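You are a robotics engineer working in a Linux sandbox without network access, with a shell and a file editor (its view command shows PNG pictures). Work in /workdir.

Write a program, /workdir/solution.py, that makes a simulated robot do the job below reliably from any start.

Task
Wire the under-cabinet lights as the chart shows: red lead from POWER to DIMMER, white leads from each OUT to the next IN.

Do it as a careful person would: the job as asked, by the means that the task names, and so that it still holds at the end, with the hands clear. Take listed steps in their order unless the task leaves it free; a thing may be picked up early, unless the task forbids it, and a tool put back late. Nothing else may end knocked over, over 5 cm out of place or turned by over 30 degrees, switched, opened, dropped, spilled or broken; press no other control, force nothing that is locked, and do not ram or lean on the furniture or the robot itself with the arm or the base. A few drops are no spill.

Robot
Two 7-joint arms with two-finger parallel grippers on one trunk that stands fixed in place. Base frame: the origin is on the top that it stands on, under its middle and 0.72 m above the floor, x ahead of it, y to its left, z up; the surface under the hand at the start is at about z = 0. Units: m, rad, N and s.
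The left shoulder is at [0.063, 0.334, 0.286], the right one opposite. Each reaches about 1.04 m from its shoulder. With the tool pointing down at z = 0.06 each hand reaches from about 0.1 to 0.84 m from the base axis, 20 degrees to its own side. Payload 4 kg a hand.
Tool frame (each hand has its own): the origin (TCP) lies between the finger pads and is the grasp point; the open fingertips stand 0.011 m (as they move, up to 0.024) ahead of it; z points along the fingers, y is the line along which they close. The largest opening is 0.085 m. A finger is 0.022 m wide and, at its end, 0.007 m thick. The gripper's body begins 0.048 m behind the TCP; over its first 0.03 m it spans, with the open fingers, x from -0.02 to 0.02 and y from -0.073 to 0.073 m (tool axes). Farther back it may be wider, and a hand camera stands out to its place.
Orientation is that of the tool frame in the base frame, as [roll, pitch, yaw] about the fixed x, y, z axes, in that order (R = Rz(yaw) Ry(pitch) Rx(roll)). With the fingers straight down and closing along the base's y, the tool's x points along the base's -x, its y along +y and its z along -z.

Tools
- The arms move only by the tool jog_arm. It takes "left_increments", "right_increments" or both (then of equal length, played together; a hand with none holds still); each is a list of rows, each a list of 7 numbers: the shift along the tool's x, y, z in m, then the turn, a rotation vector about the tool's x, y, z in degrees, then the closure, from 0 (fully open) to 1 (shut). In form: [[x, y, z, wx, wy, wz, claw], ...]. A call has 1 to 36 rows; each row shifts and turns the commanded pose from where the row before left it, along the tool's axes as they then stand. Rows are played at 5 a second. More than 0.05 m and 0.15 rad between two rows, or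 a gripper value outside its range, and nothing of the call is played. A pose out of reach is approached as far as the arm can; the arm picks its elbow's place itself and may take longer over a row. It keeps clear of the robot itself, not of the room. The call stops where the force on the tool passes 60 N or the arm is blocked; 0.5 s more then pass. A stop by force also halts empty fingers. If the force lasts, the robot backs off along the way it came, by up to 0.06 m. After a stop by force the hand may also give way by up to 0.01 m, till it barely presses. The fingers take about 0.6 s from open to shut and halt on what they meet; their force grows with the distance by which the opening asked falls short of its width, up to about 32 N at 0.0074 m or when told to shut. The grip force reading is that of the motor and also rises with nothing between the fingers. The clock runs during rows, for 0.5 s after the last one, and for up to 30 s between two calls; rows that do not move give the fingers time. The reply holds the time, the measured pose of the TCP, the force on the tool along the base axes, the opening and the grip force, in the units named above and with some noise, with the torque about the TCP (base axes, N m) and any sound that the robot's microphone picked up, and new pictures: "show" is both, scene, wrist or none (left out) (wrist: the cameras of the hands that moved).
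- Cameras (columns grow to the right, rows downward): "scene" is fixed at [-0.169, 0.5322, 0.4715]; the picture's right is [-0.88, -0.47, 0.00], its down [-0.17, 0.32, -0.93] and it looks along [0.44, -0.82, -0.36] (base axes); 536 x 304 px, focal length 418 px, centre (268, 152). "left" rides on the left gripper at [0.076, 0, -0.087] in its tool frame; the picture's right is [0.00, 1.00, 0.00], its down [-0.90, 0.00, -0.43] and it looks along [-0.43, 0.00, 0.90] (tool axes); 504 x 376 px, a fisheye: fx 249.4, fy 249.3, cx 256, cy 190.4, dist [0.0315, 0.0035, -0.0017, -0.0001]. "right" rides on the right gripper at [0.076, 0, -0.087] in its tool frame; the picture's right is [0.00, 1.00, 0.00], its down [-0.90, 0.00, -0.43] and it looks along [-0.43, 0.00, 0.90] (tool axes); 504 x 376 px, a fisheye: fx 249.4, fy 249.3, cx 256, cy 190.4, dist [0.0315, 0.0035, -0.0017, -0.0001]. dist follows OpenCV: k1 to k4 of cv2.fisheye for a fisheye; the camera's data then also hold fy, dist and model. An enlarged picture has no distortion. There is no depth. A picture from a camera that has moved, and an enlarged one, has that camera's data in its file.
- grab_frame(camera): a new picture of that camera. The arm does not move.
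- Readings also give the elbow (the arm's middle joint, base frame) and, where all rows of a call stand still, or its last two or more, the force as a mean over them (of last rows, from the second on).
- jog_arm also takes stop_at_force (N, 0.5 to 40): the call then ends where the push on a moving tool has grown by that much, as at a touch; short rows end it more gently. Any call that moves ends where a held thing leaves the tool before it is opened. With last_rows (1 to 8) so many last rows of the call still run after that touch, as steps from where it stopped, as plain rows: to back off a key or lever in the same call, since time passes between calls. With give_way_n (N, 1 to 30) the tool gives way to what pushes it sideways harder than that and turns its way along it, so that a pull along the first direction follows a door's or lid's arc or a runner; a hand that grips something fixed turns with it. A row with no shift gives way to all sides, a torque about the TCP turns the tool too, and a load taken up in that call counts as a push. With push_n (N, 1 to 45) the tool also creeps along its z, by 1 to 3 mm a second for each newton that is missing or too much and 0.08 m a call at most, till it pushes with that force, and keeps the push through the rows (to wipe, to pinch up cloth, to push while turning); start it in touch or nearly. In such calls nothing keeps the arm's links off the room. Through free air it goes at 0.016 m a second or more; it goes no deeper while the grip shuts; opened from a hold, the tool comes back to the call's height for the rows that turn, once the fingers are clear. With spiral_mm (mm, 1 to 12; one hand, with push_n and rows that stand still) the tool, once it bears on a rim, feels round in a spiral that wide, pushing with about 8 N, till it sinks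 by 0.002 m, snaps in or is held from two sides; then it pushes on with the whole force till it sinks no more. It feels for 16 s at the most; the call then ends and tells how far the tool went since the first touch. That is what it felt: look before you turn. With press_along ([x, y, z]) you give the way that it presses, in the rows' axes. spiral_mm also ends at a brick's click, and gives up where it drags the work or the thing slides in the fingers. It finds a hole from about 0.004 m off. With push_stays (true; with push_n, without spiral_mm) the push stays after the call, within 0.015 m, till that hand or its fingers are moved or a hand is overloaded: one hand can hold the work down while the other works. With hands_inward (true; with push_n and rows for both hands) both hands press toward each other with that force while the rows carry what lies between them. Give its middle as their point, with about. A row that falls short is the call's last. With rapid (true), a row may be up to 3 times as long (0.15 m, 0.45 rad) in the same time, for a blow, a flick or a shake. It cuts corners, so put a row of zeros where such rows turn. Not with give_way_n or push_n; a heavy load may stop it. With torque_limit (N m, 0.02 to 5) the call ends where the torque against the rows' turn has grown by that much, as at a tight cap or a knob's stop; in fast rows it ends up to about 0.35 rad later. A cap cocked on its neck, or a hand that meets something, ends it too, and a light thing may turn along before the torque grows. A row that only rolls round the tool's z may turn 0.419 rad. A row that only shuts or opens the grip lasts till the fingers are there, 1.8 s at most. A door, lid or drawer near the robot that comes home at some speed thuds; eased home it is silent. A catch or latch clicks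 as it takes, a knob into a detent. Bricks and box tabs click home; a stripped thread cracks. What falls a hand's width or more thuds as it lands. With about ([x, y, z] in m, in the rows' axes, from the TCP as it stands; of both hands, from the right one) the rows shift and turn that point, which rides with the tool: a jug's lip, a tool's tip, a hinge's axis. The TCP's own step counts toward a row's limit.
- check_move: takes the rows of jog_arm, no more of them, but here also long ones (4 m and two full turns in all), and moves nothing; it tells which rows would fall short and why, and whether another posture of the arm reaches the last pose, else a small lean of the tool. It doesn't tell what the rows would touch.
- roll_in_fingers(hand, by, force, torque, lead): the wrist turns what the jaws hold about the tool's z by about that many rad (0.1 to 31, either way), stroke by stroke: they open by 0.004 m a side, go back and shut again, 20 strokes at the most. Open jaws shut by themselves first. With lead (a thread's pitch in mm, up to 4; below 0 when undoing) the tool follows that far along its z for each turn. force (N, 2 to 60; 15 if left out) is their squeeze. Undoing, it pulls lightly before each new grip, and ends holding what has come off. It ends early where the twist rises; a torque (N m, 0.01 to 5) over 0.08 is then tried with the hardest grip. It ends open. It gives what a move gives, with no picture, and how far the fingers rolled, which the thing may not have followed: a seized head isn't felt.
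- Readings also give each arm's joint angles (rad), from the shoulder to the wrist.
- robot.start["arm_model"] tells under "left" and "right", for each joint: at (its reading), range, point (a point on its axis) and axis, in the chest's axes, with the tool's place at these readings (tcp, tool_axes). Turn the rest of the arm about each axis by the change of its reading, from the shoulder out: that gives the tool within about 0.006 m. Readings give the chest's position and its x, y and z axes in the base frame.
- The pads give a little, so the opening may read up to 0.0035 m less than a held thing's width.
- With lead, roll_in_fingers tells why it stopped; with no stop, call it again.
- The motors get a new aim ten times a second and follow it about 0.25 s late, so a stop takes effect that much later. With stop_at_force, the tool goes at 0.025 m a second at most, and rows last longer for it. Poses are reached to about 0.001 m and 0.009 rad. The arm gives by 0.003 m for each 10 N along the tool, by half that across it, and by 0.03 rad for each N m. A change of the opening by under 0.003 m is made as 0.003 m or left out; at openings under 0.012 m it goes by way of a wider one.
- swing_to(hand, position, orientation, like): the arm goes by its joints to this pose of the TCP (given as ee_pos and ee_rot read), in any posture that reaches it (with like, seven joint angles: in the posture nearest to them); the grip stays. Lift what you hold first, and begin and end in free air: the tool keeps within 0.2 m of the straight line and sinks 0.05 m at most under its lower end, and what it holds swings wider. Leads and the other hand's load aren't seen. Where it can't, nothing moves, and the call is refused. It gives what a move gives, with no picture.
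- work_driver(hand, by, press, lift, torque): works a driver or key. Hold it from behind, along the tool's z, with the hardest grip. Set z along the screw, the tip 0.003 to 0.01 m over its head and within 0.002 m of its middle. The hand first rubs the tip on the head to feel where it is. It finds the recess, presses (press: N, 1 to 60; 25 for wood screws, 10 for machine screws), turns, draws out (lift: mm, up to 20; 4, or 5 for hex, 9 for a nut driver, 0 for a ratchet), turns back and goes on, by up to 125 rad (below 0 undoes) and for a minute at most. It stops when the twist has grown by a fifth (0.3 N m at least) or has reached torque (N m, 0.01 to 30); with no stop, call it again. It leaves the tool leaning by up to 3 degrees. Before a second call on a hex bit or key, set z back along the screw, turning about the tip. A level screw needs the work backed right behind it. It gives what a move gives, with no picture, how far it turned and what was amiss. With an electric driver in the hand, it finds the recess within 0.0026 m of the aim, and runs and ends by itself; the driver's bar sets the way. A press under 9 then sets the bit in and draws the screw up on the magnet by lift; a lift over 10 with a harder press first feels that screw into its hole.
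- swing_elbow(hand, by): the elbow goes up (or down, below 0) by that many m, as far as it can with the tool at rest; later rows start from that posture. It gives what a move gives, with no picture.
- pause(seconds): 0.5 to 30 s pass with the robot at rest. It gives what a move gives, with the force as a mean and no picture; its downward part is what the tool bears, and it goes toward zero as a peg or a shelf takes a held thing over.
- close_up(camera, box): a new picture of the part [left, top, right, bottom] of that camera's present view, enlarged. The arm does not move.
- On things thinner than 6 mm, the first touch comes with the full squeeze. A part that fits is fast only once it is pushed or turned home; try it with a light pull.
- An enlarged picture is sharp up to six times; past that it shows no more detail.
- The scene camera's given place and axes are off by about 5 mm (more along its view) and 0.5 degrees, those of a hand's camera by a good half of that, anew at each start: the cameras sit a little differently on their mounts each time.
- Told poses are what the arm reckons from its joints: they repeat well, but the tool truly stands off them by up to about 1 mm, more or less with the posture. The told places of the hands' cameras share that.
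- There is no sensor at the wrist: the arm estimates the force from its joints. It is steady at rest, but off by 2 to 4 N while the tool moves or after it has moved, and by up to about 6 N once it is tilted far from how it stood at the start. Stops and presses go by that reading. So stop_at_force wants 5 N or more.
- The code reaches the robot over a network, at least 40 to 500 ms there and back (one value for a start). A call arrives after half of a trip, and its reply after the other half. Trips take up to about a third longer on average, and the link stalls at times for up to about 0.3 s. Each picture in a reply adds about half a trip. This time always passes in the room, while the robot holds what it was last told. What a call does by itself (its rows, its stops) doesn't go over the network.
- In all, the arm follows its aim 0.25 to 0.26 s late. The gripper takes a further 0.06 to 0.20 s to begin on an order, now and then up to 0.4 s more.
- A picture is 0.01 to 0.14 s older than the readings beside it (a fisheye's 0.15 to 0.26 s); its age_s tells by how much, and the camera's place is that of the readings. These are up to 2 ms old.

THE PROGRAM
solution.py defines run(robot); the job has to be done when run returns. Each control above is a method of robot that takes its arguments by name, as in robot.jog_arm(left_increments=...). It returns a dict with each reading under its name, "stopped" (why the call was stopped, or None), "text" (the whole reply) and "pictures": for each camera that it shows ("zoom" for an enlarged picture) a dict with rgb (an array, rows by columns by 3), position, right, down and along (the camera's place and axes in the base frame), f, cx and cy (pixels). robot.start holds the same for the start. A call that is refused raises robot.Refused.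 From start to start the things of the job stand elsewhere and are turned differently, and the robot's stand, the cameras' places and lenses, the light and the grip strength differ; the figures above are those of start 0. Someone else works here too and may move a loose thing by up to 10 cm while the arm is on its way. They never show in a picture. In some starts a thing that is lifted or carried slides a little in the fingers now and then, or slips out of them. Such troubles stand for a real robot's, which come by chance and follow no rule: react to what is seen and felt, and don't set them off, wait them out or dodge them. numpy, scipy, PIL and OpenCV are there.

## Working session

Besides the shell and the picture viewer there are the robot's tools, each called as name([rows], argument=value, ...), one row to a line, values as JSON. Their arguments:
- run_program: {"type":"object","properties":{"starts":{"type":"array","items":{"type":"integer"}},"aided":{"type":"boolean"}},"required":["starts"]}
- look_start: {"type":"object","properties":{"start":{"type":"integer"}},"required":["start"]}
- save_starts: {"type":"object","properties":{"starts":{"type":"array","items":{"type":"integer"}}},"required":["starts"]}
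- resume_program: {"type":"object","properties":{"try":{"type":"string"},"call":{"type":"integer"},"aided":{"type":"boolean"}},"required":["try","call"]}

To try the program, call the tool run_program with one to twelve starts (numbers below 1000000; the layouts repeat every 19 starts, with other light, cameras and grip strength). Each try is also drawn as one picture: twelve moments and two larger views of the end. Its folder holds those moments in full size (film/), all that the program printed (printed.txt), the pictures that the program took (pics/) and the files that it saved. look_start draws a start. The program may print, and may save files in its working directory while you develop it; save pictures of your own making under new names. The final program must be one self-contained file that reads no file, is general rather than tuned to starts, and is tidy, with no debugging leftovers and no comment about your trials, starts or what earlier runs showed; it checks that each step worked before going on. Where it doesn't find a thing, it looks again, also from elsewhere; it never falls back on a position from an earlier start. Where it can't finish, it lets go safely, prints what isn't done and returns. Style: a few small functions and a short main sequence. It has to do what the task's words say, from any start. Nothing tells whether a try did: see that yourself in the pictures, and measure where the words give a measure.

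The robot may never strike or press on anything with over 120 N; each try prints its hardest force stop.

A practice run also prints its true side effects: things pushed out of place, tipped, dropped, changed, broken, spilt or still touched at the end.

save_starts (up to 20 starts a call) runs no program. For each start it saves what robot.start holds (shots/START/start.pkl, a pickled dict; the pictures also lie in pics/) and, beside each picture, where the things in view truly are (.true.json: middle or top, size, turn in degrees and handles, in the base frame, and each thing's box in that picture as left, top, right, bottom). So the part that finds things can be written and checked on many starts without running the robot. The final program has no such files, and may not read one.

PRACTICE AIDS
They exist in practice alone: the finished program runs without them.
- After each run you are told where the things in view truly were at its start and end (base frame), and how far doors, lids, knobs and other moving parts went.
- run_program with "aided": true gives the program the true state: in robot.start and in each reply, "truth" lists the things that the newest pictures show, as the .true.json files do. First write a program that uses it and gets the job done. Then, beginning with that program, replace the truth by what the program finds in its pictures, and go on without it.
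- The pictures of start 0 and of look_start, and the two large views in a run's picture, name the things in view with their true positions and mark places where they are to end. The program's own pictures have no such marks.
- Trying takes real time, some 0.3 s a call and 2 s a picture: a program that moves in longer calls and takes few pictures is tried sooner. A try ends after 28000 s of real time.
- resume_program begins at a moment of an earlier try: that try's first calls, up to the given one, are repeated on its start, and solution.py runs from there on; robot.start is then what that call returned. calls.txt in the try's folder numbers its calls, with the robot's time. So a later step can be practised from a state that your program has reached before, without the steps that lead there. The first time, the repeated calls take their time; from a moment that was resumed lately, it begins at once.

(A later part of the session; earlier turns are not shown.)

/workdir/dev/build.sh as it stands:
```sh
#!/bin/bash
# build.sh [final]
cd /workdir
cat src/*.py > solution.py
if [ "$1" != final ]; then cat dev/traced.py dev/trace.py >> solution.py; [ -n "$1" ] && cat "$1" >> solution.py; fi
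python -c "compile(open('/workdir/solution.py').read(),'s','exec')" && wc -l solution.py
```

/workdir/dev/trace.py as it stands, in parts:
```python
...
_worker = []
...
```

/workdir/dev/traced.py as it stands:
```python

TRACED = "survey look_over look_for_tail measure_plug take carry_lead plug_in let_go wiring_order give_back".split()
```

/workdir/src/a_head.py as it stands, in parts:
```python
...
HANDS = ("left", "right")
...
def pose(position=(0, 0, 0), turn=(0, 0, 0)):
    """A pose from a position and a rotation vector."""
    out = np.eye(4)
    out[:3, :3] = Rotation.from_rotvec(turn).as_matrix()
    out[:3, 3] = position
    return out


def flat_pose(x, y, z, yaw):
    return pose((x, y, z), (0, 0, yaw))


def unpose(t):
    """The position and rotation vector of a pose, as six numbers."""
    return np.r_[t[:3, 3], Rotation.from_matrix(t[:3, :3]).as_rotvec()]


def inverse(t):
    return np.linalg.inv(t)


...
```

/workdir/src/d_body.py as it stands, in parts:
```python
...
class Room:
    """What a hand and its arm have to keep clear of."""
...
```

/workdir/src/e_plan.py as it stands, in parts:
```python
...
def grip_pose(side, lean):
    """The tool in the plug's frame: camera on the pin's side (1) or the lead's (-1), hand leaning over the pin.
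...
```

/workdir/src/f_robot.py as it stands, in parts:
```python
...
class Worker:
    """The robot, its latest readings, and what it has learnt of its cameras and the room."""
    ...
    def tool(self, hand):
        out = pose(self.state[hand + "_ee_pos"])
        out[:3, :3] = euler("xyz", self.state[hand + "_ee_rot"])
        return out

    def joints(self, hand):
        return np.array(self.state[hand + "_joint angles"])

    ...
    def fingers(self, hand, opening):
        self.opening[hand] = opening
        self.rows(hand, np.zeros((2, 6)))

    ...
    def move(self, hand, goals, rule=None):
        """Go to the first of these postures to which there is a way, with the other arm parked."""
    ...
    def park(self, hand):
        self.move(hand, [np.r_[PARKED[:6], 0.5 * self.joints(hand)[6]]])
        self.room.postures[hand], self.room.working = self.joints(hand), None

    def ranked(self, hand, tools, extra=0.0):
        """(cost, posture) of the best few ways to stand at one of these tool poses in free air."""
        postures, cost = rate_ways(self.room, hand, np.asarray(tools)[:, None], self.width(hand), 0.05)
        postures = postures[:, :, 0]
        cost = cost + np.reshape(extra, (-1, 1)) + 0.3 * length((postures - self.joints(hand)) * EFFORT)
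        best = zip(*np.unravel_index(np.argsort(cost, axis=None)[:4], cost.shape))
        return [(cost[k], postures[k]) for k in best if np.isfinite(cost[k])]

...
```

View /workdir/dev/s.png

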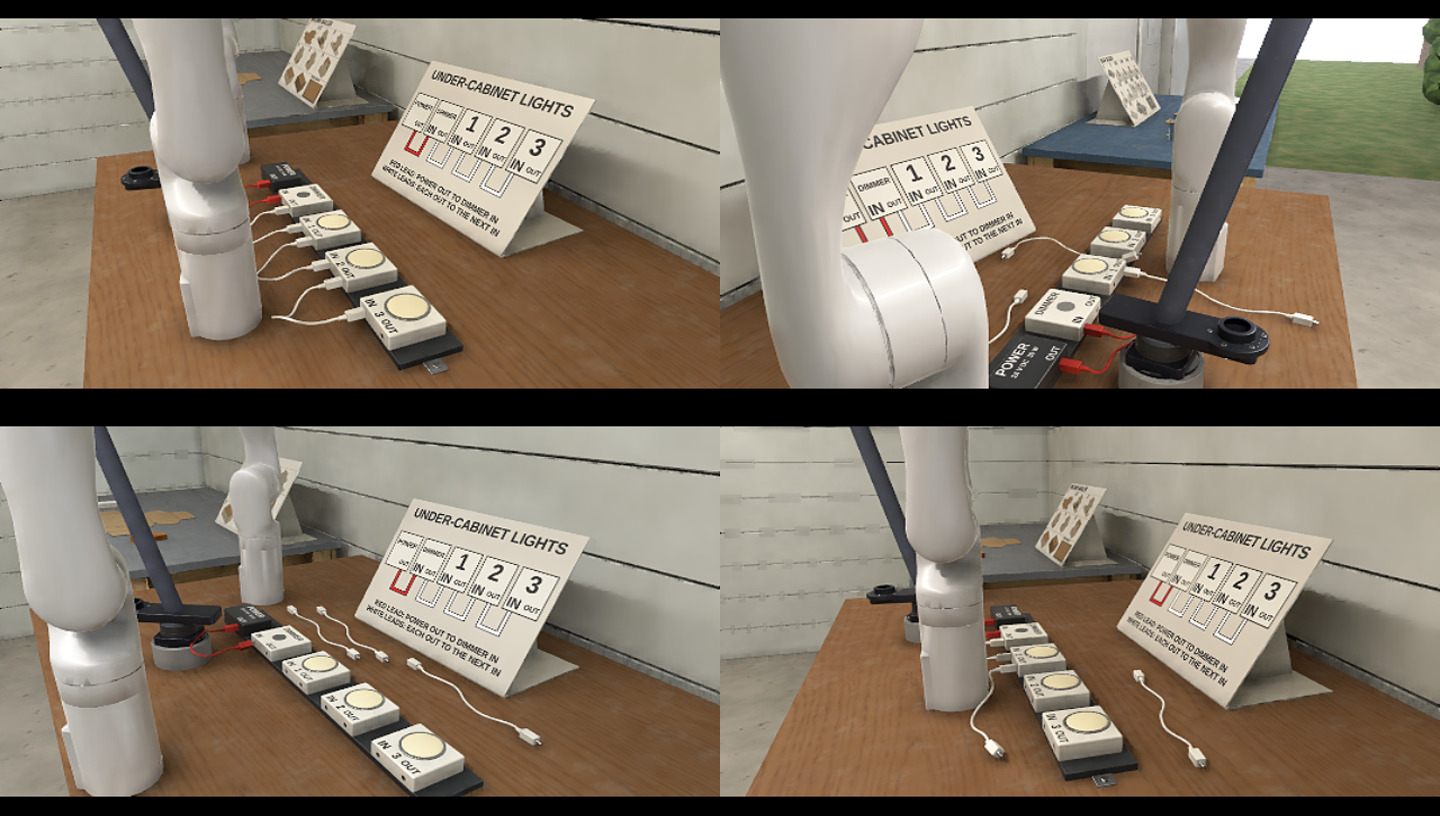

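```bash
cd /workdir && cat > dev/x3.py <<'E'

def run(robot):
    w = Worker(robot); _worker[:] = [w]
    w.room = Room(flat_pose(0.408,-0.104,0,-0.047), {h: w.joints(h) for h in HANDS})
    w.room.chart = flat_pose(0.68,0.19,0,0.07)
    w.park("left"); w.park("right")
    rng = np.random.default_rng(2); out = []
    col, trunk = (0.06,-0.33), (-0.01,0)
    jobs = [("left",col,0,200,0.013),("right",col,0,140,0.013),("left",col,1.57,50,0.032),("left",col,2.6,60,0.032),("right",col,-1.57,40,0.032),("right",col,3.14,40,0.032),
            ("right",trunk,0,70,0.013),("left",trunk,0.4,70,0.013),("right",trunk,-1.6,60,0.032),("left",trunk,1.6,60,0.032),("left",trunk,2.6,30,0.032)]
    for h, c, az, n, width in jobs:
        tight = c == col and az == 0
        bases = [flat_pose(*c,0.12,az) @ pose((0.16,0,0)) @ grip_pose(1,l) for l in ((0.2,) if tight else (0,0.3,0.5))]
        try:
            w.move(h, [p for _, p in w.ranked(h, bases)])
        except Setback as e:
            print(h,c,az,e); continue
        w.fingers(h, width)
        T = w.tool(h); claw = 1-width/0.085
        for k in range(n):
            lean = np.radians(rng.uniform(-10,30) if h=="left" or not tight else rng.uniform(15,42)); roll = np.radians(rng.uniform(-50,50) if tight else rng.uniform(-20,20))
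            if h=="right" and not tight and c==col: lean=np.radians(rng.uniform(25,42))
            yaw = az+rng.uniform(-0.15,0.2); off = rng.uniform(-0.07,0.07)
            spin = 0 if tight or k%2 else rng.uniform(-1,1)
            plug = flat_pose(*c,0.026 if tight else rng.choice([0.007,0.026,0.08]),yaw) @ pose((0.15,off,0),(roll,0,0))
            G = grip_pose(1, lean) @ pose(turn=(0,0,spin))
            A = plug @ G; B = plug @ pose((-0.15,0,0)) @ G
            rows = [unpose(inverse(a)@b) for a,b in ((T,A),(A,B))]
            r = robot.check_move(**{h+"_increments": [[*map(float,x[:3]),*map(float,np.degrees(x[3:])),claw] for x in rows]})
            out.append((h,c,width,lean,roll,A,B,r["text"],w.joints(h)))
    _pickle.dump(out, open("probe.pkl","wb"))
    print(len(out))
E
dev/build.sh dev/x3.py
```

```text
1336 solution.py
```

run_program(starts=[14])

```text
start 14: the program ran to its end; ended at 208 s after 764 calls; force stops 0; side effects: none; picture: runs/025_start14/film.png
truly, at the start (base frame, m): red lead middle [0.732, 0.019, 0.003]; red plug middle [0.602, 0.043, 0.007], turned 49.0 degrees; red plug middle [0.862, -0.004, 0.007], turned 65.0 degrees; white lead middle [0.378, 0.038, 0.003]; white plug middle [0.247, 0.056, 0.007], turned 60.0 degrees; white plug middle [0.508, 0.021, 0.007], turned 43.0 degrees; white lead middle [0.414, 0.101, 0.003]; white plug middle [0.282, 0.107, 0.007], turned 66.0 degrees; white plug middle [0.545, 0.095, 0.007], turned 49.0 degrees; white lead middle [0.797, 0.059, 0.003]; white plug middle [0.666, 0.069, 0.007], turned 64.0 degrees; white plug middle [0.928, 0.05, 0.007], turned 47.0 degrees; wiring chart middle [0.614, 0.264, 0.133], turned -20.0 degrees
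truly, at the end (base frame, m): red lead middle [0.732, 0.019, 0.003]; red plug middle [0.602, 0.043, 0.007], turned 49.0 degrees; red plug middle [0.862, -0.004, 0.007], turned 65.0 degrees; white lead middle [0.378, 0.038, 0.003]; white plug middle [0.247, 0.056, 0.007], turned 60.0 degrees; white plug middle [0.508, 0.021, 0.007], turned 43.0 degrees; white lead middle [0.414, 0.101, 0.003]; white plug middle [0.282, 0.107, 0.007], turned 66.0 degrees; white plug middle [0.545, 0.095, 0.007], turned 49.0 degrees; white lead middle [0.797, 0.059, 0.003]; white plug middle [0.666, 0.069, 0.007], turned 64.0 degrees; white plug middle [0.928, 0.05, 0.007], turned 47.0 degrees
right (-0.01, 0) -1.6 no free way for the right arm
left (-0.01, 0) 1.6 no free way for the left arm
700
```

```bash
cd /workdir && ls && ls dev runs | head -120 && wc -l src/*.py && cat dev/build.sh
```

```text
dev
pics
runs
shots
solution.py
src
start0
dev:
all0.py
build.sh
geo.py
kin.py
ld.py
lib0.py
lib1.py
limits.pkl
m0.png
m1.png
m2.png
m3.png
m4.png
mont.py
rails.pkl
rep.sh
s.png
s2.png
sheet.py
t1.py
t10.py
t11.py
t12.py
t13.py
t14.py
t15.py
t16.py
t17.py
t18.py
t19.py
t2.py
t20.py
t21.py
t22.py
t3.py
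t4.py
t5.py
t6.py
t7.py
t8.py
t9.py
things.pkl
trace.py
traced.py
x1.py
x2.py
x3.py

runs:
002_start1
003_start12
004_start12
005_start12
006_start0
006_start1
006_start2
006_start3
006_start4
006_start5
006_start6
006_start7
006_start8
006_start9
007_start10
007_start11
007_start12
007_start13
007_start14
007_start15
007_start16
007_start17
007_start18
008_start11
009_start12
010_start12
011_start12
012_start12
013_start12
014_start11
015_start12
016_start12
017_start12
018_start0
018_start1
018_start12
018_start5
019_start1
020_start0
020_start10
020_start2
020_start3
020_start4
020_start7
020_start8
020_start9
021_start2
022_start2
023_start2
024_start12
025_start14
   71 src/a_head.py
   25 src/b_model.py
  223 src/c_view.py
  135 src/d_body.py
  226 src/e_plan.py
  202 src/f_robot.py
  273 src/g_job.py
 1155 total
#!/bin/bash
# build.sh [final]
cd /workdir
cat src/*.py > solution.py
if [ "$1" != final ]; then cat dev/traced.py dev/trace.py >> solution.py; [ -n "$1" ] && cat "$1" >> solution.py; fi
python -c "compile(open('/workdir/solution.py').read(),'s','exec')" && wc -l solution.py
```

```bash
cd /workdir && cat src/a_head.py src/b_model.py src/d_body.py
```

```text
"""Wire the under-cabinet lights: red lead POWER -> DIMMER, white leads from each OUT to the next IN.

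Poses are 4 x 4 matrices in the base frame.
Rail frame: origin on the table under the middle of the dimmer's front, x toward light 3, y into the sockets.
Plug frame: origin in the middle of its body, x toward the pin, z up when it lies flat.
Chart frame: origin in the middle of its front foot, x along the foot, y toward its back.
"""
import itertools
from dataclasses import dataclass

import cv2
import numpy as np
from scipy import ndimage
from scipy.optimize import least_squares
from scipy.spatial.transform import Rotation

HANDS = ("left", "right")

# ---------------------------------------------------------------- geometry


def pose(position=(0, 0, 0), turn=(0, 0, 0)):
    """A pose from a position and a rotation vector."""
    out = np.eye(4)
    out[:3, :3] = Rotation.from_rotvec(turn).as_matrix()
    out[:3, 3] = position
    return out


def flat_pose(x, y, z, yaw):
    return pose((x, y, z), (0, 0, yaw))


def unpose(t):
    """The position and rotation vector of a pose, as six numbers."""
    return np.r_[t[:3, 3], Rotation.from_matrix(t[:3, :3]).as_rotvec()]


def inverse(t):
    return np.linalg.inv(t)


def apply(t, points):
    return np.asarray(points, float) @ t[:3, :3].T + t[:3, 3]


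def heading(t):
    return np.arctan2(t[1, 0], t[0, 0])


def wrap(angle):
    return (angle + np.pi) % (2 * np.pi) - np.pi


def length(v):
    return np.sqrt(np.einsum("...i,...i", v, v))


def unit(v):
    return v / np.maximum(length(v), 1e-12)[..., None]


def corners(low, high):
    return np.array(list(itertools.product(*zip(low, high))), float)


def rounded(low, high, radius):
    """A convex part: a box with rounded edges, as inner corners and a radius."""
    return corners(np.add(low, radius), np.subtract(high, radius)), radius


# ---------------------------------------------------------------- the things of the job

PITCH = 0.135
MODULES = [((k * PITCH - 0.044, 0, 0.012), (k * PITCH + 0.044, 0.08, 0.038)) for k in range(4)]
MODULE_PARTS = [rounded(low, high, 0.002) for low, high in MODULES]
RAIL_BOXES = MODULES + [((-0.198, 0, 0.012), (-0.086, 0.062, 0.042)), ((-0.223, 0, 0), (0.493, 0.086, 0.012)),
                        ((0.1, 0.018, 0.03), (0.44, 0.078, 0.044))]
BENCH = ((-0.51, -0.335), (0.79, 0.545))  # in the frame of the rail that is screwed to it; the wall is at its back
CHART_WIDTH, CHART_LEAN, CHART_DEPTH, CHART_HEIGHT = 0.42, 0.143, 0.193, 0.265

SOCKET_HEIGHT = 0.026
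SOCKETS = {"POWER OUT": -0.113, "DIMMER IN": -0.027, "DIMMER OUT": 0.027, "1 IN": 0.108, "1 OUT": 0.162,
           "2 IN": 0.243, "2 OUT": 0.297, "3 IN": 0.378}
WIRING = [("red", "POWER OUT", "DIMMER IN"), ("white", "DIMMER OUT", "1 IN"), ("white", "1 OUT", "2 IN"),
          ("white", "2 OUT", "3 IN")]

PLUG_HALF, PLUG_FRONT, PIN, PLUG_TAIL, CABLE = 0.0065, 0.0125, 0.009, -0.0245, 0.225
PLUG_PARTS = [rounded((-PLUG_FRONT, -PLUG_HALF, -PLUG_HALF), (PLUG_FRONT, PLUG_HALF, PLUG_HALF), 0.0012)]


def seat(rail, socket, roll=0.0):
    """The pose of a plug that is home in a socket, rolled about its pin."""
    return rail @ flat_pose(SOCKETS[socket], -PLUG_FRONT, SOCKET_HEIGHT, np.pi / 2) @ pose(turn=(roll, 0, 0))




# ---------------------------------------------------------------- the arms and the room that they need

SHOULDER = {"left": np.array([0.06, 0.33, 0.286]), "right": np.array([0.06, -0.33, 0.286])}
SENSE = {"left": np.array([-1, 1, 1, 1, 1, 1, 1]), "right": np.array([1, 1, -1, 1, -1, 1, -1])}
UPPER_ARM, FOREARM, HAND = 0.421, 0.314, 0.3095
LOWEST = np.array([-2.9, -1.0, -2.9, 0.35, -2.9, -1.98, -2.9])
HIGHEST = np.array([2.9, 1.9, 2.9, 2.505, 2.9, 1.98, 2.9])
EFFORT = np.array([1, 1, 0.7, 1, 0.5, 0.6, 0.3])
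PARKED = np.array([0, 0, 0, 0.5, 0, -0.4, 0])
SWIVELS = np.array([0, 0.2, -0.2, 0.45, -0.45, 0.75, -0.75])
ABOUT_FACE = np.diag([-1.0, -1, 1])


def euler(axes, angles):
    return Rotation.from_euler(axes, angles).as_matrix()


def forward(hand, postures):
    """Elbow, wrist and tool pose for each row of joint angles."""
    angles = np.atleast_2d(postures) * SENSE[hand]
    upper = euler("ZYZ", angles[:, :3])
    lower = upper @ euler("Y", angles[:, 3:4])
    elbow = SHOULDER[hand] + UPPER_ARM * upper[:, :, 2]
    wrist = elbow + FOREARM * lower[:, :, 2]
    tool = np.tile(np.eye(4), (len(angles), 1, 1))
    tool[:, :3, :3] = lower @ euler("ZYZ", angles[:, 4:]) @ ABOUT_FACE
    tool[:, :3, 3] = wrist + HAND * tool[:, :3, 2]
    return elbow, wrist, tool


def ball_joint(turn, flipped):
    """The z-y-z angles of rotations, with the middle angle below zero where flipped."""
    sign = np.where(flipped, -1, 1)
    return np.stack([np.arctan2(sign * turn[..., 1, 2], sign * turn[..., 0, 2]),
                     sign * np.arccos(np.clip(turn[..., 2, 2], -1, 1)),
                     np.arctan2(sign * turn[..., 2, 1], -sign * turn[..., 2, 0])], axis=-1)


def backward(hand, tools):
    """Joint angles for tool poses, with one more axis: each swivel of the elbow, with either flip of the wrist."""
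    tools = np.asarray(tools)[..., None, :, :]
    reach = tools[..., :3, 3] - HAND * tools[..., :3, 2] - SHOULDER[hand]
    span, along = length(reach)[..., None], unit(reach)
    side = unit(np.cross((0, 0, 1), along))
    axis = np.cos(SWIVELS)[:, None] * side + np.sin(SWIVELS)[:, None] * np.cross(along, side)
    rise = np.arccos(np.clip((UPPER_ARM ** 2 + span ** 2 - FOREARM ** 2) / (2 * UPPER_ARM * span), -1, 1))
    first = np.cos(rise) * along + np.sin(rise) * np.cross(along, axis)
    second = unit(reach - UPPER_ARM * first)
    upper, lower = (np.stack([np.cross(axis, link), axis, link], axis=-1) for link in (first, second))
    shoulder = ball_joint(upper, upper[..., 2, 0] > 0)
    bend = np.arccos(np.clip((first * second).sum(-1, keepdims=True), -1, 1))
    turn = lower.swapaxes(-1, -2) @ tools[..., :3, :3] @ ABOUT_FACE
    flips = [np.concatenate([shoulder, bend, ball_joint(turn, flip)], axis=-1) for flip in (False, True)]
    return np.concatenate(flips, axis=-2) * SENSE[hand]


def hand_balls(width):
    """Balls (x, y, z, radius) in the tool frame that cover the hand, with more to spare away from the tips."""
    tip, pad = finger_tip(width), width / 2
    half = [(x, pad + 0.0035, tip - z, 0.0035) for x in (-0.0078, 0.0078) for z in (0.0032, 0.009, 0.015)]
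    half += [(x, pad + 0.0065, tip - z, 0.0065) for x in (-0.005, 0.005) for z in (0.022, 0.03, 0.038)]
    half += [(x, pad + y, tip - z, 0.012) for x in (-0.008, 0.008) for y, z in ((0.011, 0.052), (0.027, 0.066))]
    half += [(0, 0.049 + 0.12 * width, -0.067, 0.024), (0, 0.018, -0.066, 0.026), (0.064, 0.024, -0.152, 0.032)]
    middle = [(0, 0, -0.105, 0.048), (0, 0, -0.15, 0.052), (0, 0, -0.2, 0.054), (0, 0, -0.25, 0.056),
              (-0.04, 0, -0.098, 0.028), (-0.04, 0, -0.12, 0.028), (0.085, 0, -0.098, 0.03), (0.055, 0, -0.112, 0.022)]
    return np.vstack([half, np.multiply(half, (1, -1, 1, 1)), middle])


def box_distance(points, low, high):
    outside = np.abs(points - np.add(low, high) / 2) - np.subtract(high, low) / 2
    return length(np.maximum(outside, 0))


def rod_distance(points, a, b, radius):
    offset, span = points - a, np.subtract(b, a)
    share = np.clip(np.einsum("...i,...i", offset, span) / length(span) ** 2, 0, 1)
    return length(offset - share[..., None] * span) - radius


class Room:
    """What a hand and its arm have to keep clear of."""

    def __init__(self, rail, postures):
        self.rail, self.postures = rail, postures
        self.chart = None
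        self.plugged = set()
        self.working = None

    def fixture_distance(self, points):
        """To the rail with its modules, the chart and the wall."""
        local = apply(inverse(self.rail), points)
        gap = BENCH[1][1] - local[..., 1]
        low = local[..., 2] < 0.16
        if low.any():
            gap[low] = np.min([gap[low]] + [box_distance(local[low], *box) for box in RAIL_BOXES], axis=0)
        if self.chart is None:
            return np.minimum(gap, box_distance(local, (-0.3, 0.17, 0), (0.6, BENCH[1][1], CHART_HEIGHT)))
        x, y, z = np.moveaxis(apply(inverse(self.chart), points), -1, 0)
        front = (CHART_LEAN * z - CHART_HEIGHT * y) / np.hypot(CHART_LEAN, CHART_HEIGHT)
        return np.minimum(gap, np.max([front, np.abs(x) - CHART_WIDTH / 2, y - CHART_DEPTH, z - CHART_HEIGHT], axis=0))

    def robot_distance(self, points, hand):
        """To the trunk, both arms' columns, and the other arm."""
        other = HANDS[hand == "left"]
        elbow, wrist, tool = (part[0] for part in forward(other, self.postures[other]))
        rods = [((-0.01, 0, 0), (-0.01, 0, 0.05), 0.05), ((-0.01, 0, 0.1), (-0.18, 0, 0.85), 0.028),
                ((-0.17, 0, 0.86), (-0.09, 0, 0.84), 0.075),
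                (SHOULDER[other], elbow, 0.075), (elbow, wrist, 0.07), (wrist, tool[:3, 3], 0.11)]
        for top in SHOULDER.values():
            rods += [(top * (1, 1, 0), top, 0.046), (top, top + (0, 0, 0.01), 0.068)]
        return np.min([rod_distance(points, *rod) for rod in rods]
                      + [box_distance(points, (-0.12, -0.032, 0.07), (0.062, 0.032, 0.105))], axis=0)

    def distance(self, points, hand):
        return np.minimum(self.fixture_distance(points), self.robot_distance(points, hand))

    def clearance(self, hand, postures, width, floor):
        """The least free space round arm and hand in each posture, all but the fingers kept above the height floor."""
        shape, postures = np.shape(postures)[:-1], np.reshape(postures, (-1, 7))
        result = np.full(len(postures), -1.0)
        within = np.all((postures > LOWEST) & (postures < HIGHEST), axis=1)
        if within.any():
            elbow, wrist, tool = forward(hand, postures[within])
            balls = hand_balls(width)
            points = balls[:, :3] @ tool[:, :3, :3].swapaxes(1, 2) + tool[:, None, :3, 3]
            own = rod_distance(points, SHOULDER[hand], elbow[:, None], 0.055)
            steps = np.linspace(0, 1, 6)[:, None]
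            links = np.concatenate([elbow[:, None] + 0.5 * steps * (SHOULDER[hand] - elbow)[:, None],
                                    wrist[:, None] + steps * (elbow - wrist)[:, None]], axis=1)
            around = np.minimum(self.distance(points, hand), own) - balls[:, 3]
            above = np.where(balls[:, 3] > 0.007, points[..., 2] - balls[:, 3] - floor, 1)
            result[within] = np.hstack([around, above, self.distance(links, hand) - 0.068]).min(1)
        return result.reshape(shape)
```

```bash
cd /workdir && cat src/e_plan.py src/f_robot.py
```

```text
# ---------------------------------------------------------------- planning

GRIPS = [(side, np.radians(lean)) for side in (1, -1) for lean in (0, 12, 24, 32, 38, -15)]
ROLLS = np.radians([0, 12, -12, 24, -24, 36, -36])
LAYS = np.radians(np.arange(-80, 81, 16))
HOLD, AJAR, OPEN = 0.013, 0.022, 0.032
CARRY_HEIGHT, LAY_LENGTH = 0.35, 0.21


def grip_pose(side, lean):
    """The tool in the plug's frame: camera on the pin's side (1) or the lead's (-1), hand leaning over the pin.

    The fingertips end just above the table, and far enough back to leave the socket's module untouched.
    """
    setback = max(0.002, 0.011 / np.cos(lean) + 0.012 * np.tan(lean) + 0.003 - PLUG_FRONT)
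    height = 0.0012 - PLUG_HALF + 0.011 * abs(np.sin(lean))
    tips = pose((height * np.tan(lean) - setback, 0, height), (0, lean, 0))
    return tips @ np.diag([side, -side, -1.0, 1]) @ pose((0, 0, -finger_tip(HOLD)))


GRIP_POSES = np.array([grip_pose(*grip) for grip in GRIPS])
GRIP_COSTS = np.array([1.5 * lean ** 2 + 0.2 * (side < 0) for side, lean in GRIPS])


def shifted(t, by):
    """A pose moved along the base's axes."""
    return pose(by) @ t


def strain(postures):
    """How awkward postures are: twisted, stretched, or near the end of a joint's range."""
    excess = np.maximum(np.abs(postures) - (2.5, 1.4, 2.0, 2.45, 2.0, 1.8, 2.4), 0)
    return (excess @ (2, 1, 1, 4, 1, 2, 2) + 2 * np.maximum(0.8 - postures[..., 3], 0)
            + 0.1 * np.abs(postures[..., [2, 4]]).sum(-1))


def rate_ways(room, hand, ways, width, floor):
    """For ways (..., step, 4, 4) of the tool: the postures (..., branch, step, 7) and each branch's cost."""
    postures = backward(hand, ways).swapaxes(-2, -3)
    gap = room.clearance(hand, postures, width, floor).min(-1)
    smooth = np.abs(np.diff(postures, axis=-2)).max((-1, -2), initial=0) < 1.0
    cost = strain(postures).max(-1) + 0.6 * np.abs(np.tile(SWIVELS, 2)) + 60 * np.maximum(0.008 - gap, 0)
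    return postures, np.where((gap > 0) & smooth, cost, np.inf)


def pick_way(plug, grip):
    """The tool before the plug, round it, and lifted with it."""
    tool = plug @ grip
    return np.array([tool @ pose((0, 0, -0.07)), tool @ pose((0, 0, -0.03)), tool, shifted(tool, (0, 0, 0.06))])


def socket_way(home):
    """The plug over the module, above its place, just before the socket, and home."""
    before = home @ pose((-PIN - 0.002, 0, 0))
    return np.array([shifted(home @ pose((0.012, 0, 0)), (0, 0, 0.06)), shifted(before, (0, 0, 0.028)), before, home])


def rate_picks(room, hand, plug):
    """Postures and costs by grip and branch for taking a plug."""
    postures, cost = rate_ways(room, hand, np.array([pick_way(plug, grip) for grip in GRIP_POSES]), OPEN, 0.012)
    return postures, cost + GRIP_COSTS[:, None] + 0.4 * (hand != room.working)


def rate_puts(room, hand, socket):
    """Postures and costs by grip, roll and branch for putting a plug into a socket."""
    plugs = np.array([socket_way(seat(room.rail, socket, roll)) for roll in ROLLS])
    postures, cost = rate_ways(room, hand, plugs @ GRIP_POSES[:, None, None], 0.018, 0.03)
    return postures, cost + 1.5 * ROLLS[:, None] ** 2


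def lead_turn(room, first, second, plug):
    """The turn of a lead's loose plug that takes it to its socket without a twist in the lead."""
    return np.pi * np.sign(SOCKETS[second] - SOCKETS[first]) - wrap(heading(plug) - heading(room.rail) + np.pi / 2)


def plug_turn(hand, starts, ends, grip):
    """How far a held plug turns about the vertical when the joints go straight from starts to ends."""
    postures = starts[:, None] + np.linspace(0, 1, 12)[:, None] * (ends - starts)[:, None]
    plugs = forward(hand, postures.reshape(-1, 7))[2] @ inverse(grip)
    return wrap(np.diff(np.arctan2(plugs[:, 1, 0], plugs[:, 0, 0]).reshape(-1, 12))).sum(1)


@dataclass
class Plan:
    """How one plug gets into one socket."""
    cost: float
    hand: str
    plug: np.ndarray
    grip: np.ndarray
    pick: np.ndarray
    socket: str
    roll: float
    put: np.ndarray
    lay: np.ndarray = ()


def second_plans(room, puts, plug, first, second):
    """Plans, best first, for the loose plug of a lead whose other plug is in the socket first."""
    plans, wanted = [], lead_turn(room, first, second, plug)
    for hand in HANDS:
        picks, pick_cost = rate_picks(room, hand, plug)
        postures, put_cost = puts[hand, second]
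        for g, grip in enumerate(GRIP_POSES):
            cost = pick_cost[g][:, None, None] + put_cost[g]
            a, r, b = np.nonzero(cost < min(cost.min() + 1.5, 1e3))
            if len(a):
                starts, ends = picks[g, a, -1], postures[g, r, b, 0]
                twisted = np.abs(plug_turn(hand, starts, ends, grip) - wanted) > np.pi
                total = cost[a, r, b] + 2.0 * twisted + 0.3 * length((ends - starts) * EFFORT)
                plans += [Plan(total[k], hand, plug, grip, picks[g, a[k], 0], second, ROLLS[r[k]], ends[k])
                          for k in np.argsort(total)[:2]]
    return sorted(plans, key=lambda plan: plan.cost)


def laid_plug(room, socket, angle):
    """Where the trailing plug comes to lie when its lead is laid out from a socket at this angle to straight out."""
    return room.rail @ flat_pose(SOCKETS[socket], -0.03, PLUG_HALF, angle - np.pi / 2) @ pose((LAY_LENGTH, 0, 0))


def rate_lays(room, puts, first, second):
    """For each angle of laying, the cost of fetching the trailing plug from there."""
    costs = np.full(len(LAYS), np.inf)
    for k, angle in enumerate(LAYS):
        plug = laid_plug(room, first, angle)
        line = apply(plug, np.linspace((-LAY_LENGTH + 0.02, 0, 0.01), (0.03, 0, 0.01), 12))
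        gaps = room.robot_distance(line, "left")
        if gaps.min() > 0.003 and gaps[-2] > 0.04:
            plans = second_plans(room, puts, plug, first, second)
            costs[k] = plans[0].cost + 20 * max(0.1 - gaps[-2], 0) + 0.3 * angle ** 2 if plans else np.inf
    return costs


def crowding(room, first, plugged):
    """For each angle of laying, the cost of the trailing plug landing near the loop of a finished lead."""
    places = apply(inverse(room.rail), [laid_plug(room, first, angle)[:3, 3] for angle in LAYS])
    loops = [((SOCKETS[a] - 0.01, -0.14, 0), (SOCKETS[b] + 0.01, 0, 0.05)) for _, a, b in WIRING if a in plugged]
    return sum(40 * np.clip(0.06 - box_distance(places, *loop), 0, 0.08) for loop in loops)


def lay_way(room, socket, angle, roll):
    """The held plug on its way down, so that the trailing plug lands at its place and tips away from the socket."""
    hover = socket_way(seat(room.rail, socket, roll))[0]
    out = (laid_plug(room, socket, angle)[:3, 3] + 0.04 * room.rail[:3, 1] - hover[:3, 3]) * (1, 1, 0)
    steps = ((1, CARRY_HEIGHT), (0.95, 0.26), (0.5, 0.185), (0, hover[2, 3]))
    return np.array([shifted(hover, share * out + (0, 0, z - hover[2, 3])) for share, z in steps])


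def first_plans(room, puts, lays, plugs, sockets):
    """Plans, best first, for taking one of the (cost, plug) pairs of loose leads to one of two sockets."""
    plans = []
    for hand in HANDS:
        rated = [rate_picks(room, hand, plug) for _, plug in plugs]
        picks = np.array([postures for postures, _ in rated])
        pick_cost = np.array([cost + extra for (_, cost), (extra, _) in zip(rated, plugs)])
        for socket in sockets:
            put_cost, lay_cost = puts[hand, socket][1], lays[socket] + crowding(room, socket, room.plugged)
            rough = pick_cost.min((0, 2))[:, None] + put_cost.min(2)
            for g, r in zip(*np.unravel_index(np.argsort(rough, axis=None)[:16], rough.shape)):
                if np.isfinite(rough[g, r] + lay_cost.min()):
                    ways = np.array([lay_way(room, socket, angle, ROLLS[r]) for angle in LAYS]) @ GRIP_POSES[g]
                    postures, way_cost = rate_ways(room, hand, ways, HOLD, 0.04)
                    cost = 0.3 * way_cost + lay_cost[:, None] + put_cost[g, r]
                    d, b = np.unravel_index(cost.argmin(), cost.shape)
                    p, a = np.unravel_index(pick_cost[:, g].argmin(), pick_cost[:, g].shape)
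                    plans.append(Plan(cost[d, b] + pick_cost[p, g, a], hand, plugs[p][1], GRIP_POSES[g], picks[p, g, a, 0],
                                      socket, ROLLS[r], postures[d, b, -1], postures[d, b, :-1]))
    return sorted((plan for plan in plans if np.isfinite(plan.cost)), key=lambda plan: plan.cost)


def wiring_order(room, puts, lays):
    """The red lead first, then the white ones in the order that leaves the most room for laying each."""
    def cost(order):
        return sum(min(min(1e3, min(puts[hand, socket][1].min() for hand in HANDS)
                           + (lays[socket] + crowding(room, socket, {done[1] for done in order[:k]})).min())
                       for socket in lead[1:]) for k, lead in enumerate(order))
    return min(([WIRING[0], *whites] for whites in itertools.permutations(WIRING[1:])), key=cost)


def advance(allowed, start, goal):
    """The last allowed posture on the straight line from start to goal."""
    line = np.linspace(start, goal, int(np.abs(goal - start).max() / 0.04) + 2)
    blocked = np.flatnonzero(~allowed(line[1:]))
    return line[blocked[0]] if len(blocked) else goal


def grow(allowed, tree, target):
    """Extend the nearest of a tree's paths toward a target; returns the new path."""
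    path = tree[np.argmin(length((np.array([path[-1] for path in tree]) - target) * EFFORT))]
    end = advance(allowed, path[-1], target)
    if np.abs(end - path[-1]).max() > 0.02:
        tree.append(path + [end])
    return path + [end]


def shorten(allowed, path, rng):
    """The path with its detours and needless stops cut out."""
    for _ in range(60 if len(path) > 2 else 0):
        i, j = np.sort(rng.integers(len(path) - 1, size=2))
        a, b = (path[k] + rng.random() * (path[k + 1] - path[k]) for k in (i, j))
        if i < j and advance(allowed, a, b) is b:
            path = path[:i + 1] + [a, b] + path[j + 1:]
    stops, here = [], 0
    while here < len(path) - 1:
        here = next(k for k in range(len(path) - 1, here, -1)
                    if k == here + 1 or advance(allowed, path[here], path[k]) is path[k])
        stops.append(path[here])
    return stops


def route(allowed, start, goal, rng):
    """Stops that lead from start to goal through allowed postures, by two random trees that meet; or None."""
    if advance(allowed, start, goal) is goal:
        return [goal]
    trees = [[start]], [[goal]]
    for k in range(500):
        own, other = trees[k % 2], trees[1 - k % 2]
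        base = own[rng.integers(len(own))][-1]
        targets = base + rng.uniform(0, 0.6) * (other[0][0] - base)
        targets = targets + rng.normal(size=(24, 7)) * rng.uniform(0.1, 0.6) * (1, 1, 0.5, 1, 0.5, 1, 2)
        out = grow(allowed, own, targets[np.argmax(allowed(targets))])
        back = grow(allowed, other, out[-1])
        if back[-1] is out[-1]:
            return shorten(allowed, (out + back[-2::-1])[::1 - 2 * (k % 2)], rng)
    return None


# ---------------------------------------------------------------- the robot


class Setback(Exception):
    """A step did not work; the job goes on from a new look."""


class Worker:
    """The robot, its latest readings, and what it has learnt of its cameras and the room."""

    def __init__(self, robot):
        self.robot, self.state = robot, robot.start
        self.opening = {hand: 0.085 for hand in HANDS}
        self.lens = {hand: View(robot.start["pictures"][hand], self.tool(hand), 0.085, np.eye(4)) for hand in HANDS}
        self.mount = {hand: np.eye(4) for hand in HANDS}
        self.sightings, self.heard = [], ""
        self.rng = np.random.default_rng(0)
        self.room = None
        self.stray, self.tried = None, []

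    def call(self, name, **arguments):
        try:
            reply = getattr(self.robot, name)(**arguments)
        except self.robot.Refused as refusal:
            raise Setback(f"{name} was refused: {refusal}") from None
        self.state = {**self.state, **reply}
        self.heard += "".join(line for line in reply["text"].splitlines() if line.startswith("heard"))
        return reply

    def tool(self, hand):
        out = pose(self.state[hand + "_ee_pos"])
        out[:3, :3] = euler("xyz", self.state[hand + "_ee_rot"])
        return out

    def joints(self, hand):
        return np.array(self.state[hand + "_joint angles"])

    def width(self, hand):
        return self.state[hand + "_width"]

    def rows(self, hand, rows, **options):
        """Play rows of (shift, turn) at the present opening; returns why they were stopped, or None."""
        claw = float(np.clip(1 - self.opening[hand] / 0.085, 0, 1))
        rows = [[*map(float, row[:3]), *map(float, np.degrees(row[3:])), claw] for row in rows]
        return self.call("jog_arm", **{hand + "_increments": rows}, **options)["stopped"]

    def jog(self, hand, tools, step=0.02, **options):
        """Go straight through tool poses; returns why the move was stopped, or None."""
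        rows, here = [], self.tool(hand)
        for there in tools:
            change = unpose(inverse(here) @ there)
            count = int(max(length(change[:3]) / step, length(change[3:]) / 0.1)) + 1
            stations = [pose(*np.split(change * k / count, 2)) for k in range(count + 1)]
            rows += [unpose(inverse(a) @ b) for a, b in zip(stations, stations[1:])]
            here = there
        for first in range(0, len(rows), 36):
            stopped = self.rows(hand, rows[first:first + 36], **options)
            if stopped:
                return stopped
        return None

    def force(self, hand):
        return np.array(self.state[hand + "_wrist_force"])

    def creep(self, hand, tool):
        """Go slowly to a tool pose; returns False if something firm is in the way."""
        before = self.force(hand)
        for _ in range(3):
            if not self.jog(hand, [tool], 0.005, stop_at_force=10):
                return True
            if length(self.force(hand) - before) > 6:
                break
        return length(self.tool(hand)[:3, 3] - tool[:3, 3]) < 0.0015

    def fingers(self, hand, opening):
        self.opening[hand] = opening
        self.rows(hand, np.zeros((2, 6)))

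    def swing(self, hand, posture):
        """Go to a posture straight in the joints, in pieces short enough to keep to that line."""
        start = self.joints(hand)
        count = int(np.max(np.abs(posture - start) * EFFORT) / 0.7) + 1
        for like in np.linspace(start, posture, count + 1)[1:]:
            tool = forward(hand, like)[2][0]
            stopped = self.call("swing_to", hand=hand, position=tool[:3, 3].tolist(), like=like.tolist(),
                                orientation=Rotation.from_matrix(tool[:3, :3]).as_euler("xyz").tolist())["stopped"]
            if stopped or length(self.tool(hand)[:3, 3] - tool[:3, 3]) > 0.02:
                raise Setback(f"the {hand} arm did not get through: {stopped}")

    def find_route(self, hand, start, goal, width, rule=None):
        """A way through free air on which rule(tool poses) holds; only near its ends may it pass close to things."""
        ends = np.clip([start, goal], LOWEST + 0.001, HIGHEST - 0.001)

        def spare(postures):
            tools = forward(hand, postures)[2]
            tips = tools[:, 2, 3] + 0.025 * tools[:, 2, 2]
            gap = np.minimum(self.room.clearance(hand, postures, width, 0.04), tips - 0.045)
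            return gap if rule is None else np.minimum(gap, rule(tools))

        at_ends = spare(ends) - 0.003

        def allowed(postures):
            needed = np.min(at_ends + 0.04 * length((postures[:, None] - ends) * EFFORT), axis=1)
            return spare(postures) > np.minimum(needed, 0.012)

        return route(allowed, *ends, self.rng)

    def move(self, hand, goals, rule=None):
        """Go to the first of these postures to which there is a way, with the other arm parked."""
        if self.room.working not in (None, hand):
            self.park(self.room.working)
        self.room.working = hand
        for goal in goals:
            stops = self.find_route(hand, self.joints(hand), goal, self.width(hand), rule)
            if stops:
                for posture in stops:
                    self.swing(hand, posture)
                return
        raise Setback(f"no free way for the {hand} arm")

    def park(self, hand):
        self.move(hand, [np.r_[PARKED[:6], 0.5 * self.joints(hand)[6]]])
        self.room.postures[hand], self.room.working = self.joints(hand), None

    def ranked(self, hand, tools, extra=0.0):
        """(cost, posture) of the best few ways to stand at one of these tool poses in free air."""
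        postures, cost = rate_ways(self.room, hand, np.asarray(tools)[:, None], self.width(hand), 0.05)
        postures = postures[:, :, 0]
        cost = cost + np.reshape(extra, (-1, 1)) + 0.3 * length((postures - self.joints(hand)) * EFFORT)
        best = zip(*np.unravel_index(np.argsort(cost, axis=None)[:4], cost.shape))
        return [(cost[k], postures[k]) for k in best if np.isfinite(cost[k])]

    def picture(self, hand):
        self.call("pause", seconds=0.5)
        picture = self.call("grab_frame", camera=hand)["pictures"][hand]
        return View(picture, self.tool(hand), self.width(hand), self.mount[hand])

    def enlarged(self, hand, point, radius, table):
        """An enlarged picture of the ball round a point."""
        lens = self.lens[hand]
        as_at_start = apply(lens.tool @ inverse(self.tool(hand) @ self.mount[hand]), point)
        half = np.clip(radius / length(as_at_start - lens.eye) * lens.focal[0], 42, 180)
        middle = np.clip(lens.project(as_at_start), half, np.subtract(lens.rgb.shape[1::-1], half))
        box = [int(edge) for edge in (*(middle - half), *(middle + half))]
        picture = self.call("close_up", camera=hand, box=box)["pictures"]["zoom"]
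        return View(picture, self.tool(hand), self.width(hand), self.mount[hand], table)

    def look(self, point, distance, hands=HANDS, facings=(), weight=1.0):
        """A picture of a point from above; facings are the wanted yaws of its rows against the rail."""
        choices = []
        for hand in hands:
            camera = inverse(self.lens[hand].tool) @ self.lens[hand].camera
            yaws, tilts = (part.ravel() for part in np.meshgrid(np.arange(16) * np.pi / 8, (-0.5, -0.25, 0, 0.25)))
            cameras = np.array([flat_pose(*point, heading(self.room.rail) + yaw) @ pose(turn=(np.pi + tilt, 0, 0))
                                @ pose((0, 0, -distance), (-0.2, 0, 0)) for yaw, tilt in zip(yaws, tilts)])
            sight = np.linspace(point, cameras[:, :3, 3], 12)[2:]
            extra = np.where(self.room.distance(sight, hand).min(0) > 0.015, 2 * tilts ** 2, 3)
            extra += weight * np.min([np.abs(wrap(yaws - facing)) for facing in facings], axis=0) if facings else 0
            choices += [(cost + 1.5 * (self.room.working not in (None, hand)), hand, posture)
                        for cost, posture in self.ranked(hand, cameras @ inverse(camera), extra)]
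        if not choices:
            raise Setback("no hand can get a look there")
        choices.sort(key=lambda choice: choice[0])
        hand = choices[0][1]
        self.move(hand, [posture for _, who, posture in choices if who == hand])
        return self.picture(hand)

    def calibrate(self, hand):
        """Fit the rail's pose and the seat of the cameras to pictures of the modules from three sides."""
        if any(who == hand for who, *_ in self.sightings):
            return
        spots = apply(self.room.rail, [(u, 0.04, 0.038) for u in (0.1, 0.2, 0.3)])
        spot = spots[np.argmin(np.abs(length(spots - SHOULDER[hand]) - 0.5))]
        facings = [0, np.pi / 2, np.pi, -np.pi / 2]
        for _ in range(3):
            view = self.look(spot, 0.26, [hand], facings, 3.0)
            facings.remove(min(facings, key=lambda f: abs(wrap(heading(view.camera) - heading(self.room.rail) - f))))
            found, information, matched = fit_outline(view, view.edges["white"], MODULE_PARTS, self.room.rail,
                                                      (0.02, 0.02, 0.01, 0.03, 0.03, 0.03),
                                                      (0.012, 0.006, 0.003, 0.002), 0.005)
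            if matched > 0.6:
                self.sightings.append((hand, view.tool, inverse(view.shift) @ found, information))
                self.room.rail, self.mount = adjust(self.room.rail, self.sightings)


def adjust(rail, sightings):
    """The rail's pose and the cameras' mounts that best explain all sightings of the rail."""
    def unpack(x):
        return rail @ flat_pose(*x[:4]), {hand: pose(*x[4 + 6 * k:10 + 6 * k].reshape(2, 3)) for k, hand in enumerate(HANDS)}

    def misses(x):
        place, mounts = unpack(x)
        out = [[place[2, 3] / 0.0005], x[4:] / np.tile(np.repeat([0.003, 0.005], 3), 2)]
        for hand, tool, seen, information in sightings:
            spread = np.linalg.inv(information + np.eye(6)) + np.diag(np.repeat([0.0005, 0.0015], 3) ** 2)
            miss = unpose(inverse(place) @ tool @ mounts[hand] @ inverse(tool) @ seen)
            out.append(np.linalg.solve(np.linalg.cholesky(spread), miss))
        return np.concatenate(out)

    return unpack(least_squares(misses, np.zeros(16), loss="soft_l1", f_scale=2, x_scale=0.003).x)
```

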